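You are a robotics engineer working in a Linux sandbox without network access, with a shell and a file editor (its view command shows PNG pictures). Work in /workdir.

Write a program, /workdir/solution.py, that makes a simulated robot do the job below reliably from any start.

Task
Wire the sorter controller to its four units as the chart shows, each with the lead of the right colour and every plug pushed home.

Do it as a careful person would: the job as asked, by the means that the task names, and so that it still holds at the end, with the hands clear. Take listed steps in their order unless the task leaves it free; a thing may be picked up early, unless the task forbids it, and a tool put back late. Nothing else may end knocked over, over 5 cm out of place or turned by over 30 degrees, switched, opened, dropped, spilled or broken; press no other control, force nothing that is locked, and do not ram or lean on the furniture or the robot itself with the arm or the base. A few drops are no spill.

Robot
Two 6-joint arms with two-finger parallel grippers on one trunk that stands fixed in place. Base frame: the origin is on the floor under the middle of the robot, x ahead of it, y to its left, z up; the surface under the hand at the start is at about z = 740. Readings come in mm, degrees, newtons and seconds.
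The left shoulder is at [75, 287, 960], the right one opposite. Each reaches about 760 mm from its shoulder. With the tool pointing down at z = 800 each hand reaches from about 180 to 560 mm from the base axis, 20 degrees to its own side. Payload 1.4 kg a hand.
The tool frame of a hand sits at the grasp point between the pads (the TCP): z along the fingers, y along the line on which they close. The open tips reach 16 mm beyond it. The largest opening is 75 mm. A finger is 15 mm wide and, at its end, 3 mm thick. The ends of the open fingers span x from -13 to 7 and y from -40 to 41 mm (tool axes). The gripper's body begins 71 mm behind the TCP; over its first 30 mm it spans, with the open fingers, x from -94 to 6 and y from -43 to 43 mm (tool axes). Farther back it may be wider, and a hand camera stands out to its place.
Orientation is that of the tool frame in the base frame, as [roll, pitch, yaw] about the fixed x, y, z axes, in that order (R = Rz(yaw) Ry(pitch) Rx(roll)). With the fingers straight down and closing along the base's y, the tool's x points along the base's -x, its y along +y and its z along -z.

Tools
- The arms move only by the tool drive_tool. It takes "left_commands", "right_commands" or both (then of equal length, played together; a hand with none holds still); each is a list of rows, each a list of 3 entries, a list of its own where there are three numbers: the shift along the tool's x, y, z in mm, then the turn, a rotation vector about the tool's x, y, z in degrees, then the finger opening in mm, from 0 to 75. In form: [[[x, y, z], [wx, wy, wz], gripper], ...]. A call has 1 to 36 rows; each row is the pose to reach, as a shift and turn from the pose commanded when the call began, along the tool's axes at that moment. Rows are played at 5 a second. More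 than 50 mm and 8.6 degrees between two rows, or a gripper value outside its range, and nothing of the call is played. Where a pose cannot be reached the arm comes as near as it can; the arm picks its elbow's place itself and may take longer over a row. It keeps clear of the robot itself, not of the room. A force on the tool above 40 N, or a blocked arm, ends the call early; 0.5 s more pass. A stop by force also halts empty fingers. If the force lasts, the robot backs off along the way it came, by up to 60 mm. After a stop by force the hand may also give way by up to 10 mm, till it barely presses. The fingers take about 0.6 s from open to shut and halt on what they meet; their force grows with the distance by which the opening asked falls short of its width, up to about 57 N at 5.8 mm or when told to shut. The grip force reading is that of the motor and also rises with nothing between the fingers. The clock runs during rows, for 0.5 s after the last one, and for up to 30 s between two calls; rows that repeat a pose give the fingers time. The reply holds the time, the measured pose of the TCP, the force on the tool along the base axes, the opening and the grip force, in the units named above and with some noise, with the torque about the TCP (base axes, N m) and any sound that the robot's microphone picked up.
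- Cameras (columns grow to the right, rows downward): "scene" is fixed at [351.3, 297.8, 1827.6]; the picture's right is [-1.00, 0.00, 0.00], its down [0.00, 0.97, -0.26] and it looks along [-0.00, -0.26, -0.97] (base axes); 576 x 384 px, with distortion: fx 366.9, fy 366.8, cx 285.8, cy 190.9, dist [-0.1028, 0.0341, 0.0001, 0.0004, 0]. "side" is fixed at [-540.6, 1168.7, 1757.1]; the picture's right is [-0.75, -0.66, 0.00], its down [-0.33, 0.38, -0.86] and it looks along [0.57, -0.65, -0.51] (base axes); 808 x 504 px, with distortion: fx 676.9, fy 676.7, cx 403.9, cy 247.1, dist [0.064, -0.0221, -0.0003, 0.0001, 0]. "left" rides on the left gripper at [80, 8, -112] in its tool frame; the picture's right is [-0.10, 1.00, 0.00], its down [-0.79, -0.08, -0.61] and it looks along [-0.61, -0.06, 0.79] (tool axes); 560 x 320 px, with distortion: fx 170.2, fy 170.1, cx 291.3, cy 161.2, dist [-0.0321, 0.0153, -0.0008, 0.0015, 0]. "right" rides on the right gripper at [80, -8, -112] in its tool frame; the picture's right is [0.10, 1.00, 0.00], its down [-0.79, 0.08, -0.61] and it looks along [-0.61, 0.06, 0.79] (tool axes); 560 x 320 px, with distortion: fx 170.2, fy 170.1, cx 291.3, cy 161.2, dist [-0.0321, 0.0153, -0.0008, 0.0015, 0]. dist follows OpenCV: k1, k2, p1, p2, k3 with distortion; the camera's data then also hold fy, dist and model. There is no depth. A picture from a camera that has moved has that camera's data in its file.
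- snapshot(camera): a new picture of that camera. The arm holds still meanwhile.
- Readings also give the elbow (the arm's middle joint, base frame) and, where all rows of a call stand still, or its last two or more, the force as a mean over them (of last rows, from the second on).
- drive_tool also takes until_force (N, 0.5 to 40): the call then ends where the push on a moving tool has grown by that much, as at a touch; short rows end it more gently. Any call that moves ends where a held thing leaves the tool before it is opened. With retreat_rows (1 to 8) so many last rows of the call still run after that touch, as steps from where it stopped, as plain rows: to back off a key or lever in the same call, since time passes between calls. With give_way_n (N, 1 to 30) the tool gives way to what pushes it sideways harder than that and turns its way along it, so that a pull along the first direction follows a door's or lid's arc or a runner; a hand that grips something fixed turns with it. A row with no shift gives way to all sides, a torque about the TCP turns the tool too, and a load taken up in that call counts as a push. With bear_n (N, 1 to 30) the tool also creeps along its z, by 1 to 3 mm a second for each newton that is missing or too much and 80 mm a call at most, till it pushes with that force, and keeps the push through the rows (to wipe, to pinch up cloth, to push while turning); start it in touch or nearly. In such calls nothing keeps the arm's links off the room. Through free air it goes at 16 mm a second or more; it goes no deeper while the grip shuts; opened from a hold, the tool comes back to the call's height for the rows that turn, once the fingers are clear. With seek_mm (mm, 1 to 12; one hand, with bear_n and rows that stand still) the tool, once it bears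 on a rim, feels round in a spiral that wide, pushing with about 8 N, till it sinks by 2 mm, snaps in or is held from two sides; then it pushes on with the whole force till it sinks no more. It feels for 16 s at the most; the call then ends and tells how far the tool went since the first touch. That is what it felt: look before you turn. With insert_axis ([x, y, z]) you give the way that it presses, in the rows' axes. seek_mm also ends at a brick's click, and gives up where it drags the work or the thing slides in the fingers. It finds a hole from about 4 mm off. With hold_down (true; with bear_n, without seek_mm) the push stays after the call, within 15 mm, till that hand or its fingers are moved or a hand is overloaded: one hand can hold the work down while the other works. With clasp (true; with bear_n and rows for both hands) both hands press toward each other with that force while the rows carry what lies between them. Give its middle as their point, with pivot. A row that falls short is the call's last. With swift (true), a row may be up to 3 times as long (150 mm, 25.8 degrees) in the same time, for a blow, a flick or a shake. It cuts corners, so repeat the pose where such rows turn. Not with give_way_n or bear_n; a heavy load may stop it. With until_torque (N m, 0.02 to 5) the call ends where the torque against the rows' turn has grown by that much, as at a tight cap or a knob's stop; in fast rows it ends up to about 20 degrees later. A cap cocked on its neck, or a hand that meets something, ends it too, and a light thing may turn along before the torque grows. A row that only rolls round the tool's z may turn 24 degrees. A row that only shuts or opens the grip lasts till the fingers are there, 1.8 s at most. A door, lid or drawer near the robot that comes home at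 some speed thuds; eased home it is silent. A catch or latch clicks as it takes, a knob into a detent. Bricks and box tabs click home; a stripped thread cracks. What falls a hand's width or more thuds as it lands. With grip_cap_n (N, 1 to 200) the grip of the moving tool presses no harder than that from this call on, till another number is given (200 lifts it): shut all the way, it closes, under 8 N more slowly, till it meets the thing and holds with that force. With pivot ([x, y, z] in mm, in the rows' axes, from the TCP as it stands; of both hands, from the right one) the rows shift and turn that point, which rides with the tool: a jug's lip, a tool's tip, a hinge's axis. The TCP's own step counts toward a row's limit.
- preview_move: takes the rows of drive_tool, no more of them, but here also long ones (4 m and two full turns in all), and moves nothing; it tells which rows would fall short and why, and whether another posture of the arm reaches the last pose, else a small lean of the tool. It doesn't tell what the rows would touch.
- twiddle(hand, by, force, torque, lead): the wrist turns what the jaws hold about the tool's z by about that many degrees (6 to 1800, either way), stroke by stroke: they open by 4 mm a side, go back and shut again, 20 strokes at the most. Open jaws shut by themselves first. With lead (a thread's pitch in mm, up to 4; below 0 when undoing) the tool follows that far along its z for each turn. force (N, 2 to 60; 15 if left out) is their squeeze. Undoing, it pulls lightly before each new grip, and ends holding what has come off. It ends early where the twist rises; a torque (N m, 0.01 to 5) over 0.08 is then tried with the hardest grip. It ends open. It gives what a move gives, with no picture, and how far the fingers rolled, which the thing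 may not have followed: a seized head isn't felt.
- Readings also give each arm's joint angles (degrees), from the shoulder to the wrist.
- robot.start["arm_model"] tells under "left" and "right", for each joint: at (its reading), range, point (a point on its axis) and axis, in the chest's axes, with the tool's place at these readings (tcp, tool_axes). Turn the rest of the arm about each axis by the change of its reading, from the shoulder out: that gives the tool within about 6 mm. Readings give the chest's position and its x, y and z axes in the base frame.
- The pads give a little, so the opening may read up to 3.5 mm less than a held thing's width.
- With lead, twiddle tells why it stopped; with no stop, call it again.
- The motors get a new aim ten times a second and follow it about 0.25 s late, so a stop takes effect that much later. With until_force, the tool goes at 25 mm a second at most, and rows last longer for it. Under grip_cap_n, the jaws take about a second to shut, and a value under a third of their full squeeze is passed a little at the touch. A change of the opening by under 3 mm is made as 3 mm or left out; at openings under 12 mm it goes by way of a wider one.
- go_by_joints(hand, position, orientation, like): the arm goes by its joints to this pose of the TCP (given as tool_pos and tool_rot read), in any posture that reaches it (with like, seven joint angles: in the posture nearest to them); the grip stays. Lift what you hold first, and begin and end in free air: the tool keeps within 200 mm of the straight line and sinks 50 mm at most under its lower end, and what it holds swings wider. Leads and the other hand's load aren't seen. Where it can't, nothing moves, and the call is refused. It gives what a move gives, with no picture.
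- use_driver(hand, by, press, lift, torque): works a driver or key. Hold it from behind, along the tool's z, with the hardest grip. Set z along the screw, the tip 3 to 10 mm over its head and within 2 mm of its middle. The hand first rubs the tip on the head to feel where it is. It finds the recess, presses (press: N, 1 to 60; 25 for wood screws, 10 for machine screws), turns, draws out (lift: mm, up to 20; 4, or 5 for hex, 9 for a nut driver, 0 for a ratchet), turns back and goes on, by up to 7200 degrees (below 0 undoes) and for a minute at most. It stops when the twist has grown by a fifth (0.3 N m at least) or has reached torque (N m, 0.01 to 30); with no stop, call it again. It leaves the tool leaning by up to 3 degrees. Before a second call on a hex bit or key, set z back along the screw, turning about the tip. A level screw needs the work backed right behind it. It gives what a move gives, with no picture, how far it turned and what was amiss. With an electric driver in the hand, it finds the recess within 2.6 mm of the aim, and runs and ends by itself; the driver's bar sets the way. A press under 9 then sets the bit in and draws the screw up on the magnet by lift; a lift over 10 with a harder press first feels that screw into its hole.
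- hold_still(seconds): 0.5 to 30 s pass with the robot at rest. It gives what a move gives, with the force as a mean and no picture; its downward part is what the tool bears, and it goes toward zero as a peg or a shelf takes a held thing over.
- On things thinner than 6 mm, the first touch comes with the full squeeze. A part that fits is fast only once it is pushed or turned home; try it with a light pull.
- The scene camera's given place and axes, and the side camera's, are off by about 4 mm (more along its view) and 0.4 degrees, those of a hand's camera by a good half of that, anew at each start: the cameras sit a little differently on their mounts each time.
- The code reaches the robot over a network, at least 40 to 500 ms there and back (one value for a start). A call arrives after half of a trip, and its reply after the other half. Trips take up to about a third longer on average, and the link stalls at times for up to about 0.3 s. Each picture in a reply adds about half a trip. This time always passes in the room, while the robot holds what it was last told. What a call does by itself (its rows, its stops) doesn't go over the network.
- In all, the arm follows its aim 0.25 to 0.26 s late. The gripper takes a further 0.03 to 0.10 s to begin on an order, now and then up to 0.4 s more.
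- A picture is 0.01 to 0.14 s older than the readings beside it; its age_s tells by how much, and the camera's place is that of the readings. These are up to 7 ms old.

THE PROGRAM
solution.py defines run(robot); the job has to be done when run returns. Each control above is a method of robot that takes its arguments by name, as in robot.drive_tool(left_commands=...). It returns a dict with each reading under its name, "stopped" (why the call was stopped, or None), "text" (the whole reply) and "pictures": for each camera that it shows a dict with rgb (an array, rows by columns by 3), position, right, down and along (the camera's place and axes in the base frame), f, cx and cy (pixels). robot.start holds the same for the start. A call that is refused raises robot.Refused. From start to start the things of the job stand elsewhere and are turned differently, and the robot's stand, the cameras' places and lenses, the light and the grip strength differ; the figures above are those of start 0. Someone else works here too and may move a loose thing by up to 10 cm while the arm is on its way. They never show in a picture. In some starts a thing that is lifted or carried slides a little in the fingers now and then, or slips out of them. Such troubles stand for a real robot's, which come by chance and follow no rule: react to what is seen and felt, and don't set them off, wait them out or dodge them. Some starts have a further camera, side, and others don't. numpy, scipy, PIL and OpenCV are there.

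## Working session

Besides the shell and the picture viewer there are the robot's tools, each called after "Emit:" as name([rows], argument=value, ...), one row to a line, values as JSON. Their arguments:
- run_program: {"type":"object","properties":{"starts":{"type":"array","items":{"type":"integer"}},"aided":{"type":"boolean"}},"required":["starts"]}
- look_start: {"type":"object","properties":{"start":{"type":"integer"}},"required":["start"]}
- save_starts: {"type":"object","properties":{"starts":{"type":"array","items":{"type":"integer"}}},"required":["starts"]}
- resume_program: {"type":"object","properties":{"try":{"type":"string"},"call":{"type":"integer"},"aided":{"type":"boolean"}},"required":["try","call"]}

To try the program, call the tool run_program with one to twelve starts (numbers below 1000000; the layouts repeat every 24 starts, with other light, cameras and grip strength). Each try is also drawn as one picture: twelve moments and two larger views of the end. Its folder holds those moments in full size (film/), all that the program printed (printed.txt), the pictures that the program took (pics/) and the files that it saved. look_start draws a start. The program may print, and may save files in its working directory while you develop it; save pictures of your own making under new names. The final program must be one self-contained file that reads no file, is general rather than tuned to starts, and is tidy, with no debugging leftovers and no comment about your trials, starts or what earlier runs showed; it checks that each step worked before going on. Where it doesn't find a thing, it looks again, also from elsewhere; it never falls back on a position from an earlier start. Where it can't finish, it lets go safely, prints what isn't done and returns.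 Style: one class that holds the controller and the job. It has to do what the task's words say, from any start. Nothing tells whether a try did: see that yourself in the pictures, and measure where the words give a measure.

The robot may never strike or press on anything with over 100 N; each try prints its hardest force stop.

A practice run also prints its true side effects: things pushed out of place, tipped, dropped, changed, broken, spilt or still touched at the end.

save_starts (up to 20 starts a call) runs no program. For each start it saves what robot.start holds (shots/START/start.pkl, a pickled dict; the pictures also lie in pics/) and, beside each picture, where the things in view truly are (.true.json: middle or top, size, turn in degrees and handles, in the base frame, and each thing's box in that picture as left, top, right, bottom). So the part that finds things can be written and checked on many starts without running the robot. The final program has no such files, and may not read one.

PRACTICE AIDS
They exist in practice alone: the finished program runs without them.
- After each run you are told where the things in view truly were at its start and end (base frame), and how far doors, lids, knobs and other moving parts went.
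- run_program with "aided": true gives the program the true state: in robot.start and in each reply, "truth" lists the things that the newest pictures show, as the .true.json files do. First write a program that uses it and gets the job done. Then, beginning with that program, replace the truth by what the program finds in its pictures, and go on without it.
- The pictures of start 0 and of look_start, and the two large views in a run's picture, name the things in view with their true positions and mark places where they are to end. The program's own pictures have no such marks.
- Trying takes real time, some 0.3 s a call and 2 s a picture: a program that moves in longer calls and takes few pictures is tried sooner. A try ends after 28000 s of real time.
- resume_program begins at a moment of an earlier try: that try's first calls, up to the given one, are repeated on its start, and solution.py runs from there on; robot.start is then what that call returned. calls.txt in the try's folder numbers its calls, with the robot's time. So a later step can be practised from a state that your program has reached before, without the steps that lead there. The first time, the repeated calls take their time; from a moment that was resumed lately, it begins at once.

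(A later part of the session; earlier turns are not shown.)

View /workdir/v/a.png

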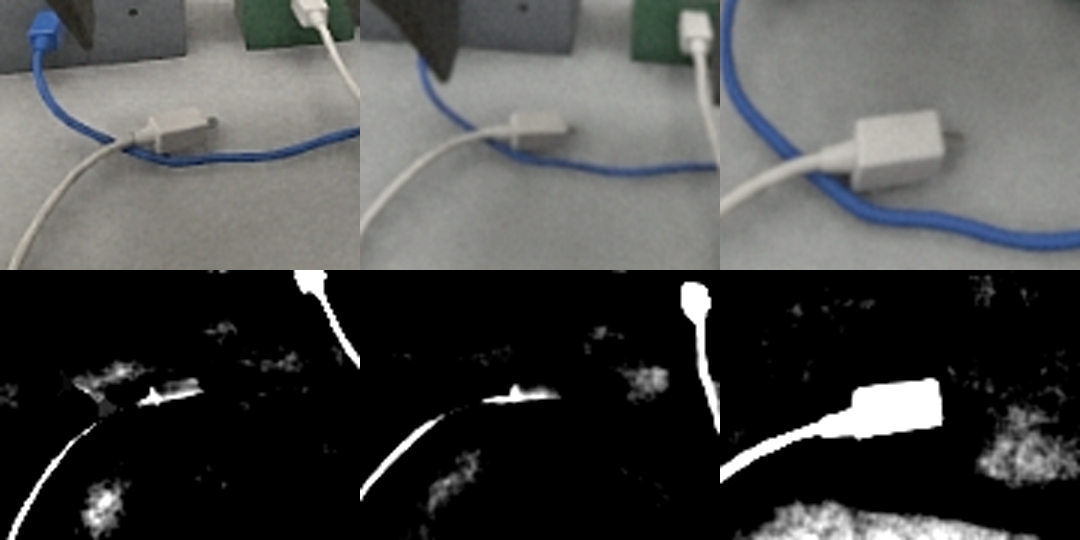

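```bash
cd /workdir && wc -l src/* && cat src/00_head* src/10_geo* src/20_arm*
```

```text
   80 src/00_head.py
   58 src/10_geo.py
   87 src/20_arm.py
  110 src/30_motion.py
  266 src/40_view.py
  148 src/50_plugs.py
  188 src/60_plan.py
  123 src/70_find.py
  365 src/80_job.py
 1425 total
"""Wires the sorter controller to its four units as the wiring chart shows.

Units are millimetres and degrees; poses are 4 x 4 matrices. The world is the frame of
the row of boxes: its origin lies on the bench under the middle of the controller's
front, x points into the boxes, y to the left and z up. The arms' readings are several
degrees off, so every hand picture is matched to the row and corrects them.
"""
from collections import Counter
from types import SimpleNamespace

import cv2
import numpy as np
from scipy.linalg import expm
from scipy.spatial.transform import Rotation


class SorterWiring:
    """The controller of both arms and the wiring job."""

    HANDS = ("left", "right")
    CHART = {"white": ("A", "BELT"), "yellow": ("B", "SENSOR"),
             "blue": ("C", "COUNTER"), "red": ("D", "GATES")}
    BENCH_Z = 740.0

    # Boxes: middle along the row, width, depth, height, colour.
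    BOXES = ((290.0, 75.6, 57.6, 73.4, "black"), (185.0, 75.6, 57.6, 73.4, "orange"),
             (0.0, 215.8, 65.5, 77.4, "grey"), (-185.0, 75.6, 57.6, 73.4, "green"),
             (-290.0, 75.6, 57.6, 73.4, "blue"))
    SOCKETS = {"SENSOR": 290.0, "GATES": 185.0, "A": 75.0, "B": 25.0,
               "C": -25.0, "D": -75.0, "BELT": -185.0, "COUNTER": -290.0}
    SOCKET_Z = 37.8
    HUES = {"red": (2, 13), "orange": (24, 11), "yellow": (47, 14),
            "green": (140, 35), "blue": (220, 22)}

    # A plug's frame lies in the middle of its body's front, with x along its pin.
    BODY = np.array([28.0, 16.0, 14.0])
    PIN = {"white": 10.0, "red": 10.0, "yellow": 13.0, "blue": 13.0}
    ROUND = ("white", "red")

    # Corners of a finger in the tool frame, y counted from its pad.
    FINGER = np.array([(7, 0, 16), (7, 2.5, 16), (-6, 0, 15), (-6, 2.5, 15), (6, 7, -11),
                       (6, 24, -48), (6, 24, -66), (6, 0, -66), (-46, 0, -27),
                       (-46, 8, -27), (-80, 0, -66), (-80, 24, -66)], float)
    FINGERTIP = np.array([7.0, 0.0, 16.0])
    HAND_BLOCKS = (((-94, -43, -101), (6, 43, -71)), ((-60, -45, -200), (35, 45, -101)),
                   ((40, -32, -136), (102, 32, -90)))
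    TILT = 38.0
    GRIP = np.array([-23.0, 0.0, -6.5])  # of the fingertips, in a plug's frame
    APPROACH = ((25, 95), (18, 42), (6, 18))  # back and up from there
    # Tilts of the hand and slants of its approach; the later ones reach nearer to the robot.
    STANCES = ((38, 1), (38, 0), (31, 0), (22, 0), (12, 0), (3, 0), (-6, 0))
    STAND_OFF = (-42, 0, -7)  # of a plug before its socket
    CARRY_HEIGHT = 72.0
    FREE_HEIGHT = 112.0
    ROBOT_FRONT = (162.0, 905.0)  # x and top of the robot's own frame, in the base frame
    # The hand stays out of the bench behind the row and beyond its ends, where other things stand.
    KEEP_OUT = (((95, -350, 0), (400, 350, 400)), ((-20, 508, 0), (400, 900, 36)),
                ((-20, -900, 0), (400, -512, 50)), ((-200, -900, 0), (0, -580, 50)))
    SEARCH = [(x, y) for x in (-150, 20) for y in (-400, -260, -128, 0, 128, 260, 400)]
    HOME = 1.6  # a plug that stands out farther than this is pushed again
    MOST_FAILURES = 7
    MOST_STEPS = 45

    # How far each joint trails its command: with the way it turns, and regardless of it.
    FRICTION = np.array([0.22, 0.65, 0.45, 0.42, 0.38, 0.24])
    STIFFNESS = np.array([80.0, 80, 80, 10, 10, 10])  # N m for each radian
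    DROOP = np.array([-0.08, -0.12, -0.05, 0.0, -0.05, -0.06])

    def __init__(self, robot):
        self.robot = robot
        self.reading = robot.start
        self.row = np.eye(4)
        self.arms = {hand: self.new_arm(hand) for hand in self.HANDS}
        self.loose = {colour: [] for colour in self.CHART}
        self.seated = {}  # how far the plug in each filled socket stands out
        self.failures = Counter()
        self.misses = Counter()
        self.shifts = Counter()
        self.heard = set()

    # ------------------------------------------------------------------ geometry

    @staticmethod
    def pose(position=(0, 0, 0), yaw=0.0, pitch=0.0, roll=0.0):
        """A pose from a position and angles; a positive pitch raises the x axis."""
        matrix = np.eye(4)
        matrix[:3, :3] = Rotation.from_euler("xyz", [roll, -pitch, yaw], degrees=True).as_matrix()
        matrix[:3, 3] = position
        return matrix

    @staticmethod
    def angles(pose):
        """Yaw, pitch and roll of a pose."""
        roll, pitch, yaw = Rotation.from_matrix(pose[:3, :3]).as_euler("xyz", degrees=True)
        return np.array([yaw, -pitch, roll])

    @staticmethod
    def apply(pose, points):
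        return np.asarray(points, float) @ pose[:3, :3].T + pose[:3, 3]

    @staticmethod
    def screw(twist):
        """The motion of a twist: three turns in radians, then three shifts."""
        a, b, c, x, y, z = twist
        return expm(np.array([[0, -c, b, x], [c, 0, -a, y], [-b, a, 0, z], [0, 0, 0, 0]], float))

    @staticmethod
    def unit(vectors):
        return vectors / (np.linalg.norm(vectors, axis=-1, keepdims=True) + 1e-9)

    @staticmethod
    def grid(*axes):
        return np.stack(np.meshgrid(*axes, indexing="ij"), -1).reshape(-1, len(axes))

    def hand_pose(self, tip, yaw=0.0, tilt=None, roll=0.0):
        """The tool pose that has the fingertips at a point, leaning forward by the tilt."""
        level = self.pose(tip, yaw, 0, roll)
        lean = self.pose(pitch=self.TILT if tilt is None else tilt)
        return level @ lean @ np.diag([-1.0, 1, -1, 1]) @ self.pose(-self.FINGERTIP)

    def row_solids(self):
        return [(np.array([0, y - width / 2, 0]), np.array([depth, y + width / 2, height]))
                for y, width, depth, height, _ in self.BOXES]

    def body_solid(self):
        return self.BODY * [-1, -0.5, -0.5], self.BODY * [0, 0.5, 0.5]

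    @staticmethod
    def behind(solids, eye, points, inset=2.0):
        """Which points are hidden from the eye by any of the solids."""
        sight = eye - points + 1e-9
        hidden = np.zeros(len(points), bool)
        for low, high in solids:
            one, other = (low + inset - points) / sight, (high - inset - points) / sight
            enter, leave = np.minimum(one, other).max(1), np.maximum(one, other).min(1)
            hidden |= (enter < leave) & (leave > 0) & (enter < 1)
        return hidden

    # ------------------------------------------------------------------ arm model

    def new_arm(self, hand):
        """An arm's geometry and the estimate of how far its readings are off.

        The error's terms are six joint offsets, the sag of two joints, a shift of
        the arm's foot, and a turn and a shift that hold near the last picture only.
        """
        model = self.robot.start["arm_model"][hand]
        chest = np.array(self.robot.start["chest position"], float)
        joints = [i for i, (low, high) in enumerate(model["range"]) if high > low]
        home = np.eye(4)
        home[:3, :3] = Rotation.from_matrix(np.array(model["tool_axes"]).T).as_matrix()
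        home[:3, 3] = chest + model["tcp"]
        spread = np.r_[np.radians([1.0, 2, 2, 3, 3, 3, 1.5, 1]), 10, 10, 3, np.zeros(6)]
        return SimpleNamespace(
            joints=joints, home=home, at=np.array(model["at"])[joints],
            limits=np.array(model["range"])[joints], points=np.array(model["point"])[joints] + chest,
            axes=self.unit(np.array(model["axis"])[joints]), error=np.zeros(17),
            doubt=np.diag(spread ** 2), last_seen=np.zeros(3), parked=False, adrift=False,
            commanded=self.read_pose(hand), opening=min(75.0, self.reading[hand + "_width"]))

    def read_pose(self, hand):
        """The tool's pose in the base frame as the motors read it."""
        roll, pitch, yaw = self.reading[hand + "_tool_rot"]
        return self.pose(self.reading[hand + "_tool_pos"], yaw, -pitch, roll)

    def read_joints(self, hand):
        return np.array(self.reading[hand + "_joint angles"], float)[self.arms[hand].joints]

    def chain(self, hand, joints):
        """Tool pose, joint axes and points on them, in the base frame."""
        arm = self.arms[hand]
        turns = Rotation.from_rotvec(arm.axes * (joints - arm.at)[:, None], degrees=True).as_matrix()
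        moved, axes, points = np.eye(4), [], []
        for axis, point, turn in zip(arm.axes, arm.points, turns):
            axes.append(moved[:3, :3] @ axis)
            points.append(self.apply(moved, point))
            step = np.eye(4)
            step[:3, :3], step[:3, 3] = turn, point - turn @ point
            moved = moved @ step
        return moved @ arm.home, np.array(axes), np.array(points)

    def solve_joints(self, hand, target, joints=(0.0, 30, 110, 0, 90, 0)):
        """Joint angles for a base-frame tool pose, and by how much they miss it."""
        limits = self.arms[hand].limits
        joints = np.array(joints)
        for _ in range(25):
            tool, axes, points = self.chain(hand, joints)
            turn = Rotation.from_matrix(target[:3, :3] @ tool[:3, :3].T).as_rotvec()
            miss = np.r_[200 * turn, target[:3, 3] - tool[:3, 3]]
            if np.linalg.norm(miss) < 0.02:
                break
            slope = np.c_[200 * axes, np.cross(axes, tool[:3, 3] - points)].T
            step = np.degrees(np.linalg.solve(slope.T @ slope + 50 * np.eye(6), slope.T @ miss))
            step /= max(1.0, np.abs(step).max() / 25)
            joints = np.clip(joints + step, limits[:, 0], limits[:, 1])
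        return joints, np.linalg.norm(miss)

    def error_terms(self, hand, joints):
        """The world twist that each term of the arm's error causes."""
        tool, axes, points = self.chain(hand, joints)
        to_world = np.linalg.inv(self.row)
        axes, points = axes @ to_world[:3, :3].T, self.apply(to_world, points)
        tcp = self.apply(to_world, tool[:3, 3])
        offsets = np.c_[axes, np.cross(points, axes)]
        load = np.sum(np.cross(points[4] - points, [0, 0, -1]) * axes, 1) / 400
        shifts = np.c_[np.zeros((3, 3)), np.eye(3)]
        turns = np.c_[np.eye(3), np.cross(tcp, np.eye(3))]
        return np.vstack([offsets, (offsets * load[:, None])[1:3], shifts, turns, shifts]).T

    def correction(self, hand, joints):
        """What turns a base-frame pose as read into the true pose in the world."""
        twist = self.error_terms(hand, joints) @ self.arms[hand].error
        return self.screw(twist) @ np.linalg.inv(self.row)

    def tool(self, hand):
        """The true pose of the tool."""
        return self.correction(hand, self.read_joints(hand)) @ self.read_pose(hand)

    def as_read(self, hand, target):
        """The pose that the motors read when the tool truly has the target pose."""
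        aim = self.row @ target
        for _ in range(2):
            aim = np.linalg.inv(self.correction(hand, self.solve_joints(hand, aim)[0])) @ target
        return aim
```

```bash
cd /workdir && cat src/30_motion* src/40_view*
```

```text
    # ------------------------------------------------------------------ motion

    @staticmethod
    def line(start, end, step):
        """Poses in even steps after the start, up to and with the end."""
        shift = end[:3, 3] - start[:3, 3]
        turn = Rotation.from_matrix(start[:3, :3].T @ end[:3, :3]).as_rotvec(degrees=True)
        count = int(max(1, np.ceil(np.linalg.norm(shift) / step),
                        np.ceil(np.linalg.norm(turn) / min(8.0, step / 6 + 1.5))))
        poses = np.tile(start, (count, 1, 1))
        shares = np.arange(1, count + 1)[:, None] / count
        poses[:, :3, :3] = start[:3, :3] @ Rotation.from_rotvec(shares * turn, degrees=True).as_matrix()
        poses[:, :3, 3] += shares * shift
        return list(poses)

    def play(self, hand, poses, **options):
        """Drives through base-frame poses; tells whether nothing stopped the arm."""
        arm = self.arms[hand]
        for first in range(0, len(poses), 36):
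            part = poses[first:first + 36]
            steps = [np.linalg.inv(arm.commanded) @ pose for pose in part]
            rows = [[step[:3, 3].tolist(), Rotation.from_matrix(step[:3, :3]).as_rotvec(degrees=True).tolist(),
                     float(arm.opening)] for step in steps]
            self.reading = self.robot.drive_tool(**{hand + "_commands": rows}, **options)
            self.heard |= {sound for sound in ("snap", "pop") if sound in str(self.reading.get("heard"))}
            arm.commanded, arm.parked = part[-1], False
            if self.reading.get("heard"): log(self.robot.n, "   heard", self.reading["heard"])  # dbg
            if self.reading["stopped"] or "out of reach" in self.reading["text"]:
                log(self.robot.n, "   STOP", self.reading["stopped"] or "out of reach")  # dbg
                arm.commanded, arm.adrift = self.read_pose(hand), True
                return False
        return True

    def resync(self, hand):
        """After a stop the commanded pose is known only roughly; this sets it anew, in free air."""
        arm, pose = self.arms[hand], self.read_pose(hand)
        try:
            self.reading = self.robot.go_by_joints(
                hand=hand, position=list(self.reading[hand + "_tool_pos"]),
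                orientation=list(self.reading[hand + "_tool_rot"]), like=list(self.reading[hand + "_joint angles"]))
        except self.robot.Refused:
            pass
        arm.commanded, arm.adrift = pose, False

    def follow(self, hand, path, forces=None, point=(0, 0, 0), **options):
        """Drives along base-frame poses, pushing at a point of the tool with a force for each.

        The joints are soft and have friction, so each is commanded ahead by what it
        trails and by what it gives under the force.
        """
        arm = self.arms[hand]
        joints = self.solve_joints(hand, self.read_pose(hand), self.read_joints(hand))[0]
        slack = self.solve_joints(hand, arm.commanded, joints)[0] - joints - self.DROOP
        slack = np.clip(slack, -1.3 * self.FRICTION, 1.3 * self.FRICTION)
        commands = [arm.commanded]
        for pose, force in zip(path, np.zeros((len(path), 3)) if forces is None else forces):
            before, joints = joints, self.solve_joints(hand, pose, joints)[0]
            way = np.sign(joints - before)
            wanted = way * np.maximum(way * slack, 0.8 * self.FRICTION)
            slack += (wanted - slack) * np.clip(np.abs(joints - before) / 0.1, 0, 1)
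            tool, axes, points = self.chain(hand, joints)
            give = np.degrees(np.cross(axes, self.apply(tool, point) - points) @ force / 1000 / self.STIFFNESS)
            command = self.chain(hand, joints + slack + self.DROOP + give)[0] @ np.linalg.inv(tool) @ pose
            commands += self.line(commands[-1], command, 48.0)
        return self.play(hand, commands[1:], **options)

    def move(self, hand, *targets, step=25.0, **options):
        """Takes the tool through world poses along straight lines."""
        path = [self.read_pose(hand)]
        for target in targets:
            path += self.line(path[-1], self.as_read(hand, target), step)
        return self.follow(hand, path[1:] + path[-1:], **options)

    def press(self, hand, poses, pushes, point):
        """Goes through world poses near by, pushing toward the boxes with so many newtons in each."""
        to_base = np.linalg.inv(self.correction(hand, self.read_joints(hand)))
        return self.follow(hand, to_base @ np.array(poses), np.outer(pushes, to_base[:3, 0]), point)

    def set_fingers(self, hand, opening, **options):
        arm = self.arms[hand]
        arm.opening = opening
        self.play(hand, [arm.commanded] * 3, **options)
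        return self.reading[hand + "_width"]

    def tip(self, hand):
        return self.apply(self.tool(hand), self.FINGERTIP)

    def way_up(self, hand):
        """The poses, if any, that take a low hand back from the boxes and up to where it is free."""
        x, _, z = self.tip(hand)
        if z > self.FREE_HEIGHT - 15:
            return []
        return [self.pose((np.clip(-50 - x, -20, 0), 0, self.FREE_HEIGHT - z)) @ self.tool(hand)]

    def park(self, hand):
        if not self.arms[hand].parked:
            place = (340, 470 if hand == "left" else -470, self.BENCH_Z + 210)
            self.move(hand, *self.way_up(hand), np.linalg.inv(self.row) @ self.hand_pose(place, 0, 20), step=42)
            self.arms[hand].parked = True

    def travel(self, hand, target, opening):
        """Takes the empty hand to a pose in free air, with the other one out of the way."""
        self.park(self.HANDS[1 - self.HANDS.index(hand)])
        if self.way_up(hand):
            self.move(hand, *self.way_up(hand))
        if self.arms[hand].adrift:
            self.resync(hand)
        self.arms[hand].opening = opening
        return self.move(hand, target, step=40)

    # ------------------------------------------------------------------ pictures

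    def take(self, camera):
        """A new picture; its pose is the camera's in the base frame as given."""
        picture = self.robot.snapshot(camera=camera)["pictures"][camera]
        pose = np.eye(4)
        axes = np.array([picture["right"], picture["down"], picture["along"]], float).T
        pose[:3, :3], pose[:3, 3] = Rotation.from_matrix(axes).as_matrix(), picture["position"]
        rgb = np.asarray(picture["rgb"], np.float32) / 255
        return SimpleNamespace(
            pose=pose, rgb=rgb, tone=cv2.GaussianBlur(np.sqrt(rgb), (0, 0), 0.5),
            focus=np.array([picture["f"], picture.get("fy", picture["f"])]),
            centre=np.array([picture["cx"], picture["cy"]]),
            dist=np.array(picture.get("dist", np.zeros(5)), float),
            free=np.ones(rgb.shape[:2], np.float32), colours={})

    @staticmethod
    def project(view, points):
        """Pixels of points in the camera's frame; those far out of view go to -1000."""
        depth = np.maximum(points[..., 2], 1e-3)
        x, y = points[..., 0] / depth, points[..., 1] / depth
        k1, k2, p1, p2, k3 = view.dist
        r = np.minimum(x * x + y * y, 1e3)
        scale = 1 + r * (k1 + r * (k2 + r * k3))
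        bent = np.stack([x * scale + 2 * p1 * x * y + p2 * (r + 2 * x * x),
                         y * scale + p1 * (r + 2 * y * y) + 2 * p2 * x * y], -1)
        seen = (points[..., 2] > 5) & (r < 2.5 * np.sum((view.centre / view.focus) ** 2))
        return np.where(seen[..., None], bent * view.focus + view.centre, -1000.0)

    def pixels(self, view, points):
        return self.project(view, self.apply(np.linalg.inv(view.pose), points))

    def on_plane(self, view, pixels, height):
        """Where the rays through pixels meet a level plane, and how far away that is."""
        matrix = np.array([[view.focus[0], 0, view.centre[0]], [0, view.focus[1], view.centre[1]], [0, 0, 1]])
        flat = cv2.undistortPoints(np.float32(pixels).reshape(-1, 1, 2), matrix, view.dist).reshape(-1, 2)
        rays = np.c_[flat, np.ones(len(flat))] @ view.pose[:3, :3].T
        depth = (height - view.pose[2, 3]) / np.minimum(rays[:, 2], -0.02)
        return view.pose[:3, 3] + rays * depth[:, None], depth

    @staticmethod
    def sample(image, pixels, method=cv2.INTER_LINEAR):
        """The image's values at a list or a table of pixels; zero outside."""
        table = np.float32(pixels if pixels.ndim == 3 else pixels[:, None])
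        if not table.size:
            return np.zeros(pixels.shape[:-1] + image.shape[2:], np.float32)
        values = cv2.remap(image, table[..., 0], table[..., 1], method)
        return values if pixels.ndim == 3 else values[:, 0]

    @staticmethod
    def paint(image, pixels, value):
        """Fills the convex hull of the pixels."""
        pixels = pixels[pixels[:, 0] > -999]
        if len(pixels) > 2:
            cv2.fillConvexPoly(image, cv2.convexHull(np.int32(np.round(pixels * 8))), value, cv2.LINE_8, 3)

    def paint_solid(self, view, image, solid, value):
        self.paint(image, self.pixels(view, self.grid(*np.linspace(*solid, 5).T)), value)

    def sort_colours(self, view, bench):
        """Maps of how well each pixel fits each colour, given the bench's pixels."""
        plain = np.median(view.rgb[bench], axis=0)
        balanced = cv2.GaussianBlur(view.rgb / plain, (0, 0), 0.6).astype(np.float32)
        hue, saturation, value = cv2.split(cv2.cvtColor(balanced, cv2.COLOR_RGB2HSV))
        vivid = np.clip((saturation - 0.25) / 0.2, 0, 1) * np.clip((value - 0.08) / 0.1, 0, 1)
        for name, (middle, width) in self.HUES.items():
            view.colours[name] = vivid * np.clip((width - np.abs((hue - middle + 180) % 360 - 180)) / 4, 0, 1)
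        view.brightness, view.pale = balanced.mean(2), np.clip((0.25 - saturation) / 0.1, 0, 1)
        view.colours["black"] = (1 - vivid) * np.clip((0.55 - value) / 0.2, 0, 1)
        view.colours["grey"] = (1 - vivid) * np.clip((0.95 - value) / 0.15, 0, 1)

    # ------------------------------------------------------------------ fitting outlines

    def solid_edges(self, solid, radius, eye, spacing):
        """Points, directions and weights along the visible edges of a rounded box."""
        low, high = solid[0] + radius, solid[1] - radius
        found = []
        for axis, one, other in ((0, 1, 2), (1, 0, 2), (2, 0, 1)):
            count = max(3, int((high[axis] - low[axis]) / spacing))
            share, side_a, side_b = self.grid((np.arange(count) + 1) / (count + 1), (-1, 1), (-1, 1)).T
            along, face_a, face_b = np.eye(3)[axis], np.outer(side_a, np.eye(3)[one]), np.outer(side_b, np.eye(3)[other])
            points = (low + high) / 2 + (high - low) / 2 * (face_a + face_b + np.outer(2 * share - 1, along))
            sight = self.unit(eye - points)
            facing = np.sort([np.sum(sight * face_a, 1), np.sum(sight * face_b, 1)], axis=0)
            rim = self.unit(np.cross(sight, along))
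            rim *= np.sign(np.sum(rim * (face_a + face_b), 1))[:, None]
            outline = facing[0] < 0.04
            points += radius * np.where(outline[:, None], rim, self.unit(face_a + face_b))
            shown = (facing[1] > 0.1) & (outline | (facing[0] > 0.15))
            found.append(np.c_[points, np.tile(along, (len(points), 1)), np.where(outline, 1.0, 0.4)][shown])
        return np.vstack(found)

    def row_edges(self, eye, reach):
        solids = self.row_solids()
        edges = np.vstack([self.solid_edges(solid, 3.2, eye, 6.0) for solid in solids])
        if reach < 2.6:
            turn = np.arange(8) * np.pi / 4
            ring = np.c_[0 * turn, 2.7 * np.cos(turn), 2.7 * np.sin(turn), 0 * turn, -np.sin(turn), np.cos(turn)]
            slot = [(0, y, z, 0, 1, 0) for y in (-3.7, 0, 3.7) for z in (-4, 4)]
            slot += [(0, y, z, 0, 0, 1) for y in (-6.1, 6.1) for z in (-2, 0, 2)]
            for colour, names in self.CHART.items():
                shape = ring if colour in self.ROUND else np.array(slot)
                for name in names:
                    placed = shape + (0, self.SOCKETS[name], self.SOCKET_Z, 0, 0, 0)
                    edges = np.vstack([edges, np.c_[placed, np.ones(len(shape))]])
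        return edges[~self.behind(solids, eye, edges[:, :3])]

    def plug_edges(self, eye, reach):
        low, high = self.body_solid()
        return self.solid_edges((low + 0.2, high - 0.2), 1.2, eye, 1.5)

    def find_edges(self, view, pixels, normals, reach):
        """Offset and strength of the best edge along each pixel's normal."""
        offsets = np.arange(-reach - 1, reach + 1.01, 0.25)
        line = pixels[:, None] + offsets[:, None] * normals[:, None]
        aside = normals[:, None, ::-1] * (-1, 1)
        profile = sum(self.sample(view.tone, line + k * aside, cv2.INTER_CUBIC) for k in (-1, 0, 1)) / 3
        slope, offsets = np.linalg.norm(profile[:, 4:] - profile[:, :-4], axis=2), offsets[3:-3]
        before, middle, after = slope[:, :-2], slope[:, 1:-1], slope[:, 2:]
        merit = np.where((middle >= after) & (middle > before), middle * np.exp(-0.7 * (offsets / reach) ** 2), 0)
        best = np.arange(len(merit)), merit.argmax(1)
        bend = np.minimum(before[best] - 2 * middle[best] + after[best], -1e-9)
        fine = np.clip(0.125 * (before[best] - after[best]) / bend, -0.25, 0.25)
        return offsets[best[1]] + fine, np.where(merit[best] > 0, middle[best], 0)

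    def fit(self, view, edges_of, placed, prior, reaches, free=None):
        """Refines a thing's pose in the camera's frame until its edges match the picture.

        The prior is the covariance of a twist in the thing's own frame. The result holds
        that twist, the new pose, the information gained and the share of edges that agree.
        """
        free = view.free if free is None else free
        twist, gained, agree, count = np.zeros(6), np.zeros((6, 6)), 0.0, 0
        stiffness = np.linalg.inv(prior)
        for reach in reaches:
            pose = placed @ self.screw(twist)
            edges = edges_of(np.linalg.inv(pose)[:3, 3], reach)
            pixels = self.project(view, self.apply(pose, edges[:, :3]))
            shown = self.sample(free, pixels) > 0.99
            edges, pixels, count = edges[shown], pixels[shown], int(shown.sum())
            if count < 6:
                break
            points = edges[:, :3]
            along = self.unit(self.project(view, self.apply(pose, points + 0.1 * edges[:, 3:6])) - pixels)
            normals = along[:, ::-1] * (-1, 1)
            offsets, strength = self.find_edges(view, pixels, normals, reach)
            weights = edges[:, 6] * np.clip((strength - 0.015) / 0.06, 0, 1)
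            motions = [1e-4 * np.cross(axis, points) for axis in np.eye(3)] + list(1e-4 * np.eye(3))
            slope = np.stack([np.sum((self.project(view, self.apply(pose, points + motion)) - pixels) * normals, 1)
                              for motion in motions], 1) / 1e-4
            step = np.zeros(6)
            for _ in range(8):
                trust = weights / (1 + ((slope @ step - offsets) / (reach / 4)) ** 2) / (reach / 2) ** 2
                gained = slope.T @ (slope * trust[:, None])
                step = np.linalg.solve(gained + stiffness, slope.T @ (trust * offsets) - stiffness @ twist)
            twist = twist + step
            close = (np.abs(slope @ step - offsets) < 0.7) & (strength > 0.025)
            agree = np.sum(close * edges[:, 6]) / np.sum(edges[:, 6])
        return SimpleNamespace(twist=twist, pose=placed @ self.screw(twist), gained=gained, agree=agree, count=count)

    # ------------------------------------------------------------------ finding the row

    def row_scores(self, view, candidates):
        """How well the boxes' colours are met for each camera pose among the candidates."""
        eye, solids = np.mean([pose[:3, 3] for pose in candidates], axis=0), self.row_solids()
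        inverse = np.linalg.inv(np.array(candidates))
        scores = np.zeros(len(candidates))
        for (low, high), box in zip(solids, self.BOXES):
            share = self.grid(*[np.linspace(0, 1, 4)] * 3)
            points = low + (high - low) * share[np.any((share == 0) | (share == 1), axis=1)]
            points = points[~self.behind(solids, eye, points)]
            pixels = self.project(view, points @ inverse[:, :3, :3].transpose(0, 2, 1) + inverse[:, None, :3, 3])
            match = np.where(view.free > 0, view.colours[box[4]], 0.4).astype(np.float32)
            weight = 1.0 if box[4] in self.HUES else 0.4
            if len(points):
                scores += weight * self.sample(cv2.GaussianBlur(match, (0, 0), 1.0), pixels).mean(1)
        return scores

    def find_row(self, camera):
        """Places the row of boxes in the base frame from a fixed camera's picture."""
        view = self.take(camera)
        bench = np.zeros(view.free.shape, np.uint8)
        self.paint_solid(view, bench, (np.array([380, -450, self.BENCH_Z]), np.array([650, 450, self.BENCH_Z])), 1)
        self.sort_colours(view, bench > 0)
        best = np.array([500.0, 0, 0])
        for span, step in (((160, 240, 12), (10, 10, 4)), ((12, 12, 3), (3, 3, 1))):
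            options = best + self.grid(*[np.arange(-a, a + 0.1, b) for a, b in zip(span, step)])
            scores = self.row_scores(view, [np.linalg.inv(self.pose((x, y, self.BENCH_Z), yaw)) @ view.pose
                                            for x, y, yaw in options])
            best = options[scores.argmax()]
        row = self.pose((best[0], best[1], self.BENCH_Z), best[2])
        prior = np.diag([1e-4, 1e-4, 0.02, 6, 6, 0.01]) ** 2
        found = self.fit(view, self.row_edges, np.linalg.inv(view.pose) @ row, prior, (3, 3, 3))
        return view.pose @ found.pose, scores.max()

    def hand_view(self, hand):
        """A hand camera's picture with its place on the tool and the gripper masked out."""
        view = self.take(hand)
        view.on_tool = np.linalg.inv(self.read_pose(hand)) @ view.pose
        view.pose = self.tool(hand) @ view.on_tool
        to_camera = np.linalg.inv(view.on_tool)
        half = self.reading[hand + "_width"] / 2
        parts = [(self.FINGER + (0, half, 0)) * (1, side, 1) for side in (1, -1)]
        parts.append(self.grid((-90, 10), (-50, 50), (-130, -100, -58)))
        for part in parts:
            self.paint(view.free, self.project(view, self.apply(to_camera, part)), 0.0)
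        view.unblocked = view.free.copy()
        view.free = cv2.erode(view.free, np.ones((7, 7)), borderValue=0.0)
        return view

    def bench_mask(self, view):
        bench = np.zeros(view.free.shape, np.uint8)
        for y in range(-600, 600, 50):
            self.paint_solid(view, bench, (np.array([-200, y, 0]), np.array([90, y + 50, 0])), 1)
        for solid in self.row_solids():
            self.paint_solid(view, bench, solid, 0)
        return (bench > 0) & (view.free > 0)

    def look(self, hand):
        """A hand picture, matched to the row; the match also corrects the arm's readings."""
        arm, view = self.arms[hand], self.hand_view(hand)
        self.sort_colours(view, self.bench_mask(view))
        tcp = self.tool(hand)[:3, 3]
        kept = np.exp(-np.linalg.norm(tcp - arm.last_seen) / 100 - 0.05)
        fading = np.r_[np.ones(11), np.full(6, kept)]
        fresh = np.r_[np.zeros(11), np.radians([0.35] * 3), [1.0] * 3] ** 2 * (1 - kept ** 2)
        arm.error, arm.last_seen = arm.error * fading, tcp
        arm.doubt = arm.doubt * np.outer(fading, fading) + np.diag(fresh)
        terms = self.error_terms(hand, self.read_joints(hand))
        prior = terms @ arm.doubt @ terms.T
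        guess = self.tool(hand) @ view.on_tool
        found = self.fit(view, self.row_edges, np.linalg.inv(guess), prior, (6, 4, 3, 2, 1.5))
        if found.agree < 0.76 and found.count > 60:
            found = self.search_row(view, guess, tcp, prior, found)
        view.placed = found.agree > 0.66 and found.count > 40
        if view.placed:
            gain = arm.doubt @ terms.T @ np.linalg.inv(prior)
            left = np.linalg.inv(np.linalg.inv(prior) + found.gained)
            arm.doubt = arm.doubt - gain @ (prior - left) @ gain.T
            for _ in range(3):
                gap = np.linalg.inv(self.tool(hand) @ view.on_tool @ found.pose)
                arm.error = arm.error + gain @ np.r_[Rotation.from_matrix(gap[:3, :3]).as_rotvec(), gap[:3, 3]]
        view.pose, view.match = self.tool(hand) @ view.on_tool, found
        self.mark_white(view)
        self.mark_crossings(view)
        self.robot.note("look", (view.pose, self.tool(hand), found.agree, view.placed, list(self.seated)))  # dbg
        return view

    def search_row(self, view, guess, tcp, prior, best):
        """Looks for a better match of the row by trying turns of the hand about its wrist."""
        wrist = (guess[:3, 3] + tcp) / 2 + (0, 0, 60)
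        turns = self.grid(*[np.arange(-8, 8.1, 1.0)] * 3)
        turns = Rotation.from_rotvec(turns, degrees=True).as_matrix()
        candidates = np.tile(guess, (len(turns), 1, 1))
        candidates[:, :3] = turns @ (self.pose(-wrist) @ guess)[:3]
        candidates[:, :3, 3] += wrist
        swing = np.c_[np.eye(3), np.cross(wrist, np.eye(3))].T
        loose = prior + swing @ swing.T * 0.03 ** 2 + np.diag([0, 0, 0, 5, 5, 5]) ** 2
        for index in np.argsort(-self.row_scores(view, candidates))[:24:2]:
            found = self.fit(view, self.row_edges, np.linalg.inv(candidates[index]), loose, (8, 6, 4, 3, 2, 1.5))
            if found.agree > best.agree + 0.04:
                best = found
            if best.agree > 0.86:
                break
        return best
```

```bash
cd /workdir && cat src/50_plugs*
```

```text
    # ------------------------------------------------------------------ finding plugs

    def mark_white(self, view):
        """Adds the map of white: what is pale and brighter than the bench around it."""
        view.boxes = np.zeros(view.free.shape, np.uint8)
        for number, solid in enumerate(self.row_solids(), 1):
            self.paint_solid(view, view.boxes, solid, number)
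        view.boxes = cv2.dilate(view.boxes, np.ones((3, 3)))
        plain = view.free * (view.boxes == 0) * (view.pale > 0.5) * (view.brightness > 0.5)
        corner, cell, size = np.array([-330.0, -690.0]), 3.0, (150, 460)
        cells = corner + cell * self.grid(*map(np.arange, size))
        cells = self.pixels(view, np.c_[cells, np.full(len(cells), 7.0)]).reshape(*size, 2)
        shade, known = self.sample(view.brightness, cells), self.sample(np.float32(plain), cells) > 0.99
        spread = [cv2.GaussianBlur(np.float32(layer), (0, 0), 8) + 1e-4 for layer in (shade * known, known)]
        shade = np.uint8(np.clip(np.where(known, shade, spread[0] / spread[1]) * 130, 0, 255))
        shade = np.float32(cv2.medianBlur(shade, 21)) / 130
        rows, columns = np.indices(view.free.shape)
        places, view.depth = self.on_plane(view, np.stack([columns, rows], -1), 7.0)
        view.places, view.depth = places.reshape(*rows.shape, 3), view.depth.reshape(rows.shape)
        ground = self.sample(shade, np.clip((view.places[..., :2] - corner) / cell, 0, np.subtract(size, 1))[..., ::-1])
        view.colours["white"] = np.float32(view.pale * np.clip((view.brightness / ground - 1.05) / 0.1, 0, 1))

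    def mark_crossings(self, view):
        """Adds for each colour the map of the other leads, and lets it run on beneath them."""
        seen, view.others = {colour: view.colours[colour] for colour in self.CHART}, {}
        for colour, match in seen.items():
            others = np.max([seen[other] for other in seen if other != colour], axis=0) * (view.boxes == 0)
            view.others[colour] = cv2.dilate(others, np.ones((3, 3))) * (1 - match)
            closed = cv2.morphologyEx(match, cv2.MORPH_CLOSE, cv2.getStructuringElement(cv2.MORPH_ELLIPSE, (13, 13)))
            view.colours[colour] = np.maximum(match, np.minimum(closed, view.others[colour]))

    def evidence(self, view, colour, place):
        """Two layers: 1 on a plug's colour, -1 off it and 0 where there is no telling; and what may hide it."""
        match = view.colours[colour]
        signs = (2 * match - 1) * view.unblocked
        same = [number for number, box in enumerate(self.BOXES, 1) if box[4] == colour]
        signs[np.isin(view.boxes, same)] = 0
        if place[0] > 0:
            signs[(view.boxes > 0) & (match < 0.5)] = 0
        return np.float32(np.dstack([signs, view.others[colour] * (1 - match) * view.unblocked]))

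    def plug_template(self, view, colour, pose):
        """Weights for the evidence around a plug in that pose, and their upper left pixel."""
        def outline(points):
            return self.pixels(view, self.apply(pose, points))

        def taper(*rings):
            return outline([(x, r * np.cos(a), r * np.sin(a)) for x, r in rings for a in np.arange(8) * np.pi / 4])

        low, high = self.body_solid()
        body = self.grid(*zip(low, high))
        around = outline(self.grid(*zip(low - (12, 4, 3), high + (7, 4, 3))))
        if around.min() < -999:
            return None, None
        corner = np.floor(around.min(0)) - 2
        layers = np.zeros(np.int32(around.max(0) - corner + 4)[::-1], np.uint8)
        parts = [(around, 1), (taper((-28, 4.5), (-48, 5.5)), 0), (taper((-28, 4.2), (-42, 2.8)), 2)]
        if colour == "white":
            parts += [(outline(body), 0), (outline(body[body[:, 2] > 0]), 2)]
        else:
            parts += [(outline(body), 2)]
        for pixels, layer in parts:
            self.paint(layers, pixels - corner, layer)
        inside, outside = layers == 2, layers == 1
        return np.float32(inside / max(1, inside.sum()) - outside / max(1, outside.sum())), corner

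    def match_plug(self, view, signs, colour, middle, yaw, pitch):
        """Score and pose of the best place near the middle for a plug with these angles."""
        lean = np.radians(pitch)
        height = 14 * abs(np.sin(lean)) + 7 * np.cos(lean)
        centre = self.on_plane(view, self.pixels(view, middle[None]), height)[0][0]
        pose = self.pose(centre, yaw, pitch) @ self.pose((14, 0, 0))
        template, corner = self.plug_template(view, colour, pose)
        if template is None or template.size > 90000:
            return -2.0, pose
        play = int(2 + 8 * view.focus[0] / np.linalg.norm(centre - view.pose[:3, 3]))
        window = np.indices(np.array(template.shape) + 2 * play)[::-1].transpose(1, 2, 0) + corner - play
        shown, hidden = cv2.split(self.sample(signs, window, cv2.INTER_NEAREST))
        excused = np.minimum(1.5 * cv2.matchTemplate(hidden, np.maximum(template, 0), cv2.TM_CCORR), 0.6)
        _, score, _, shift = cv2.minMaxLoc(cv2.matchTemplate(shown, template, cv2.TM_CCORR) + excused)
        pose[:3, 3] += self.on_plane(view, self.pixels(view, centre[None]) + shift - play, height)[0][0] - centre
        return score, pose

    def find_plugs(self, view, colour, near=None, within=60.0):
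        """The plugs of a colour that lie on the bench in a picture, the likeliest first."""
        mask = (view.colours[colour] > 0.5) & (view.unblocked > 0)
        if colour in ("white", "blue"):
            mask &= view.boxes == 0
        mask = np.uint8(mask)
        for socket in set(self.CHART[colour]) & set(self.seated):
            low, high = self.apply(self.socket_pose(socket), [(-46, -11, -10), (0, 11, 10)])
            self.paint_solid(view, mask, (low, high), 0)
        thickness = cv2.distanceTransform(mask, cv2.DIST_L2, 5) * view.depth / view.focus[0]
        x, y = view.places[..., 0], view.places[..., 1]
        bulky = cv2.distanceTransform(np.uint8(thickness < 14), cv2.DIST_L2, 5) * view.depth / view.focus[0] < 30
        beyond = x > np.where(np.abs(y) < 325, 88, 150)
        thickness[(x < -270) | beyond | (np.abs(y) > 505) | (view.depth > 480) | bulky] = 0
        if near is not None:
            thickness[np.hypot(x - near[0], y - near[1]) > within] = 0
        plugs = []
        while thickness.max() > (3.0 if colour == "white" else 3.8) and len(plugs) < 10:
            middle = view.places[np.unravel_index(thickness.argmax(), thickness.shape)]
            thickness[np.hypot(x - middle[0], y - middle[1]) < 16] = 0
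            plugs.append(self.measure_plug(view, colour, middle))
        found = []
        for plug in sorted(plugs, key=lambda plug: -plug.score):
            if plug.score > 1.25 and all(self.apart(plug, other) > 24 for other in found):
                found.append(plug)
        return found

    def tail(self, view, colour, pose):
        """How much more of a lead shows behind a plug in that pose than before it."""
        back, aside = self.grid(np.arange(18, 62, 3.0), np.linspace(-1, 1, 21)).T
        eye, shares = self.apply(np.linalg.inv(pose), view.pose[:3, 3]), []
        for way in (-1, 1):
            points = np.c_[way * back - 14, aside * (2 + 0.012 * (back - 18) ** 2), 0.08 * (18 - back)]
            open_to_view = ~self.behind([self.body_solid()], eye, points, -3.0)
            seen = self.sample(view.colours[colour], self.pixels(view, self.apply(pose, points))) * open_to_view
            shares.append(seen.reshape(-1, 21).max(1).sum() / max(4, open_to_view[10::21].sum()))
        return min(shares[0], 1.0) - min(shares[1], 1.0)

    def measure_plug(self, view, colour, middle):
        """Fits a plug lying on the bench to a patch of its colour."""
        signs = self.evidence(view, colour, middle)
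        matches = [self.match_plug(view, signs, colour, middle, yaw, 0) for yaw in range(-180, 180, 15)]
        score, pose = max(matches, key=lambda match: match[0] + 0.4 * self.tail(view, colour, match[1])
                          + 0.08 * match[1][0, 0])
        for turns, pitches in (((-8, -4, 0, 4, 8), (0,)), ((-4, 0, 4), (0, 10, 20))):
            if score > 0.7:
                middle, yaw = self.apply(pose, (-14, 0, 0)), self.angles(pose)[0]
                matches = [(*self.match_plug(view, signs, colour, middle, yaw + turn, pitch), pitch)
                           for turn in turns for pitch in pitches]
                score, pose, _ = max(matches, key=lambda match: match[0] - 0.004 * match[2])
        plug = SimpleNamespace(colour=colour, pose=pose, score=score + 0.3 * self.tail(view, colour, pose), view=view)
        if plug.score > 1.1:
            fitted, agree = self.refine(view, plug)
            plug.pose, plug.score = fitted if agree > 0.7 else pose, plug.score + 0.8 * (agree - 0.75)
        return plug

    def refine(self, view, plug):
        """A lying plug's pose after a fit of its edges, and how well they agree."""
        prior = np.diag([0.03, 0.03, 0.07, 2, 2, 0.5]) ** 2
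        found = self.fit(view, self.plug_edges, np.linalg.inv(view.pose) @ plug.pose, prior, (3, 2, 1.5))
        return view.pose @ found.pose, found.agree

    def apart(self, plug, other):
        return np.linalg.norm(self.apply(plug.pose, (-14, 0, 0)) - self.apply(other.pose, (-14, 0, 0)))
```

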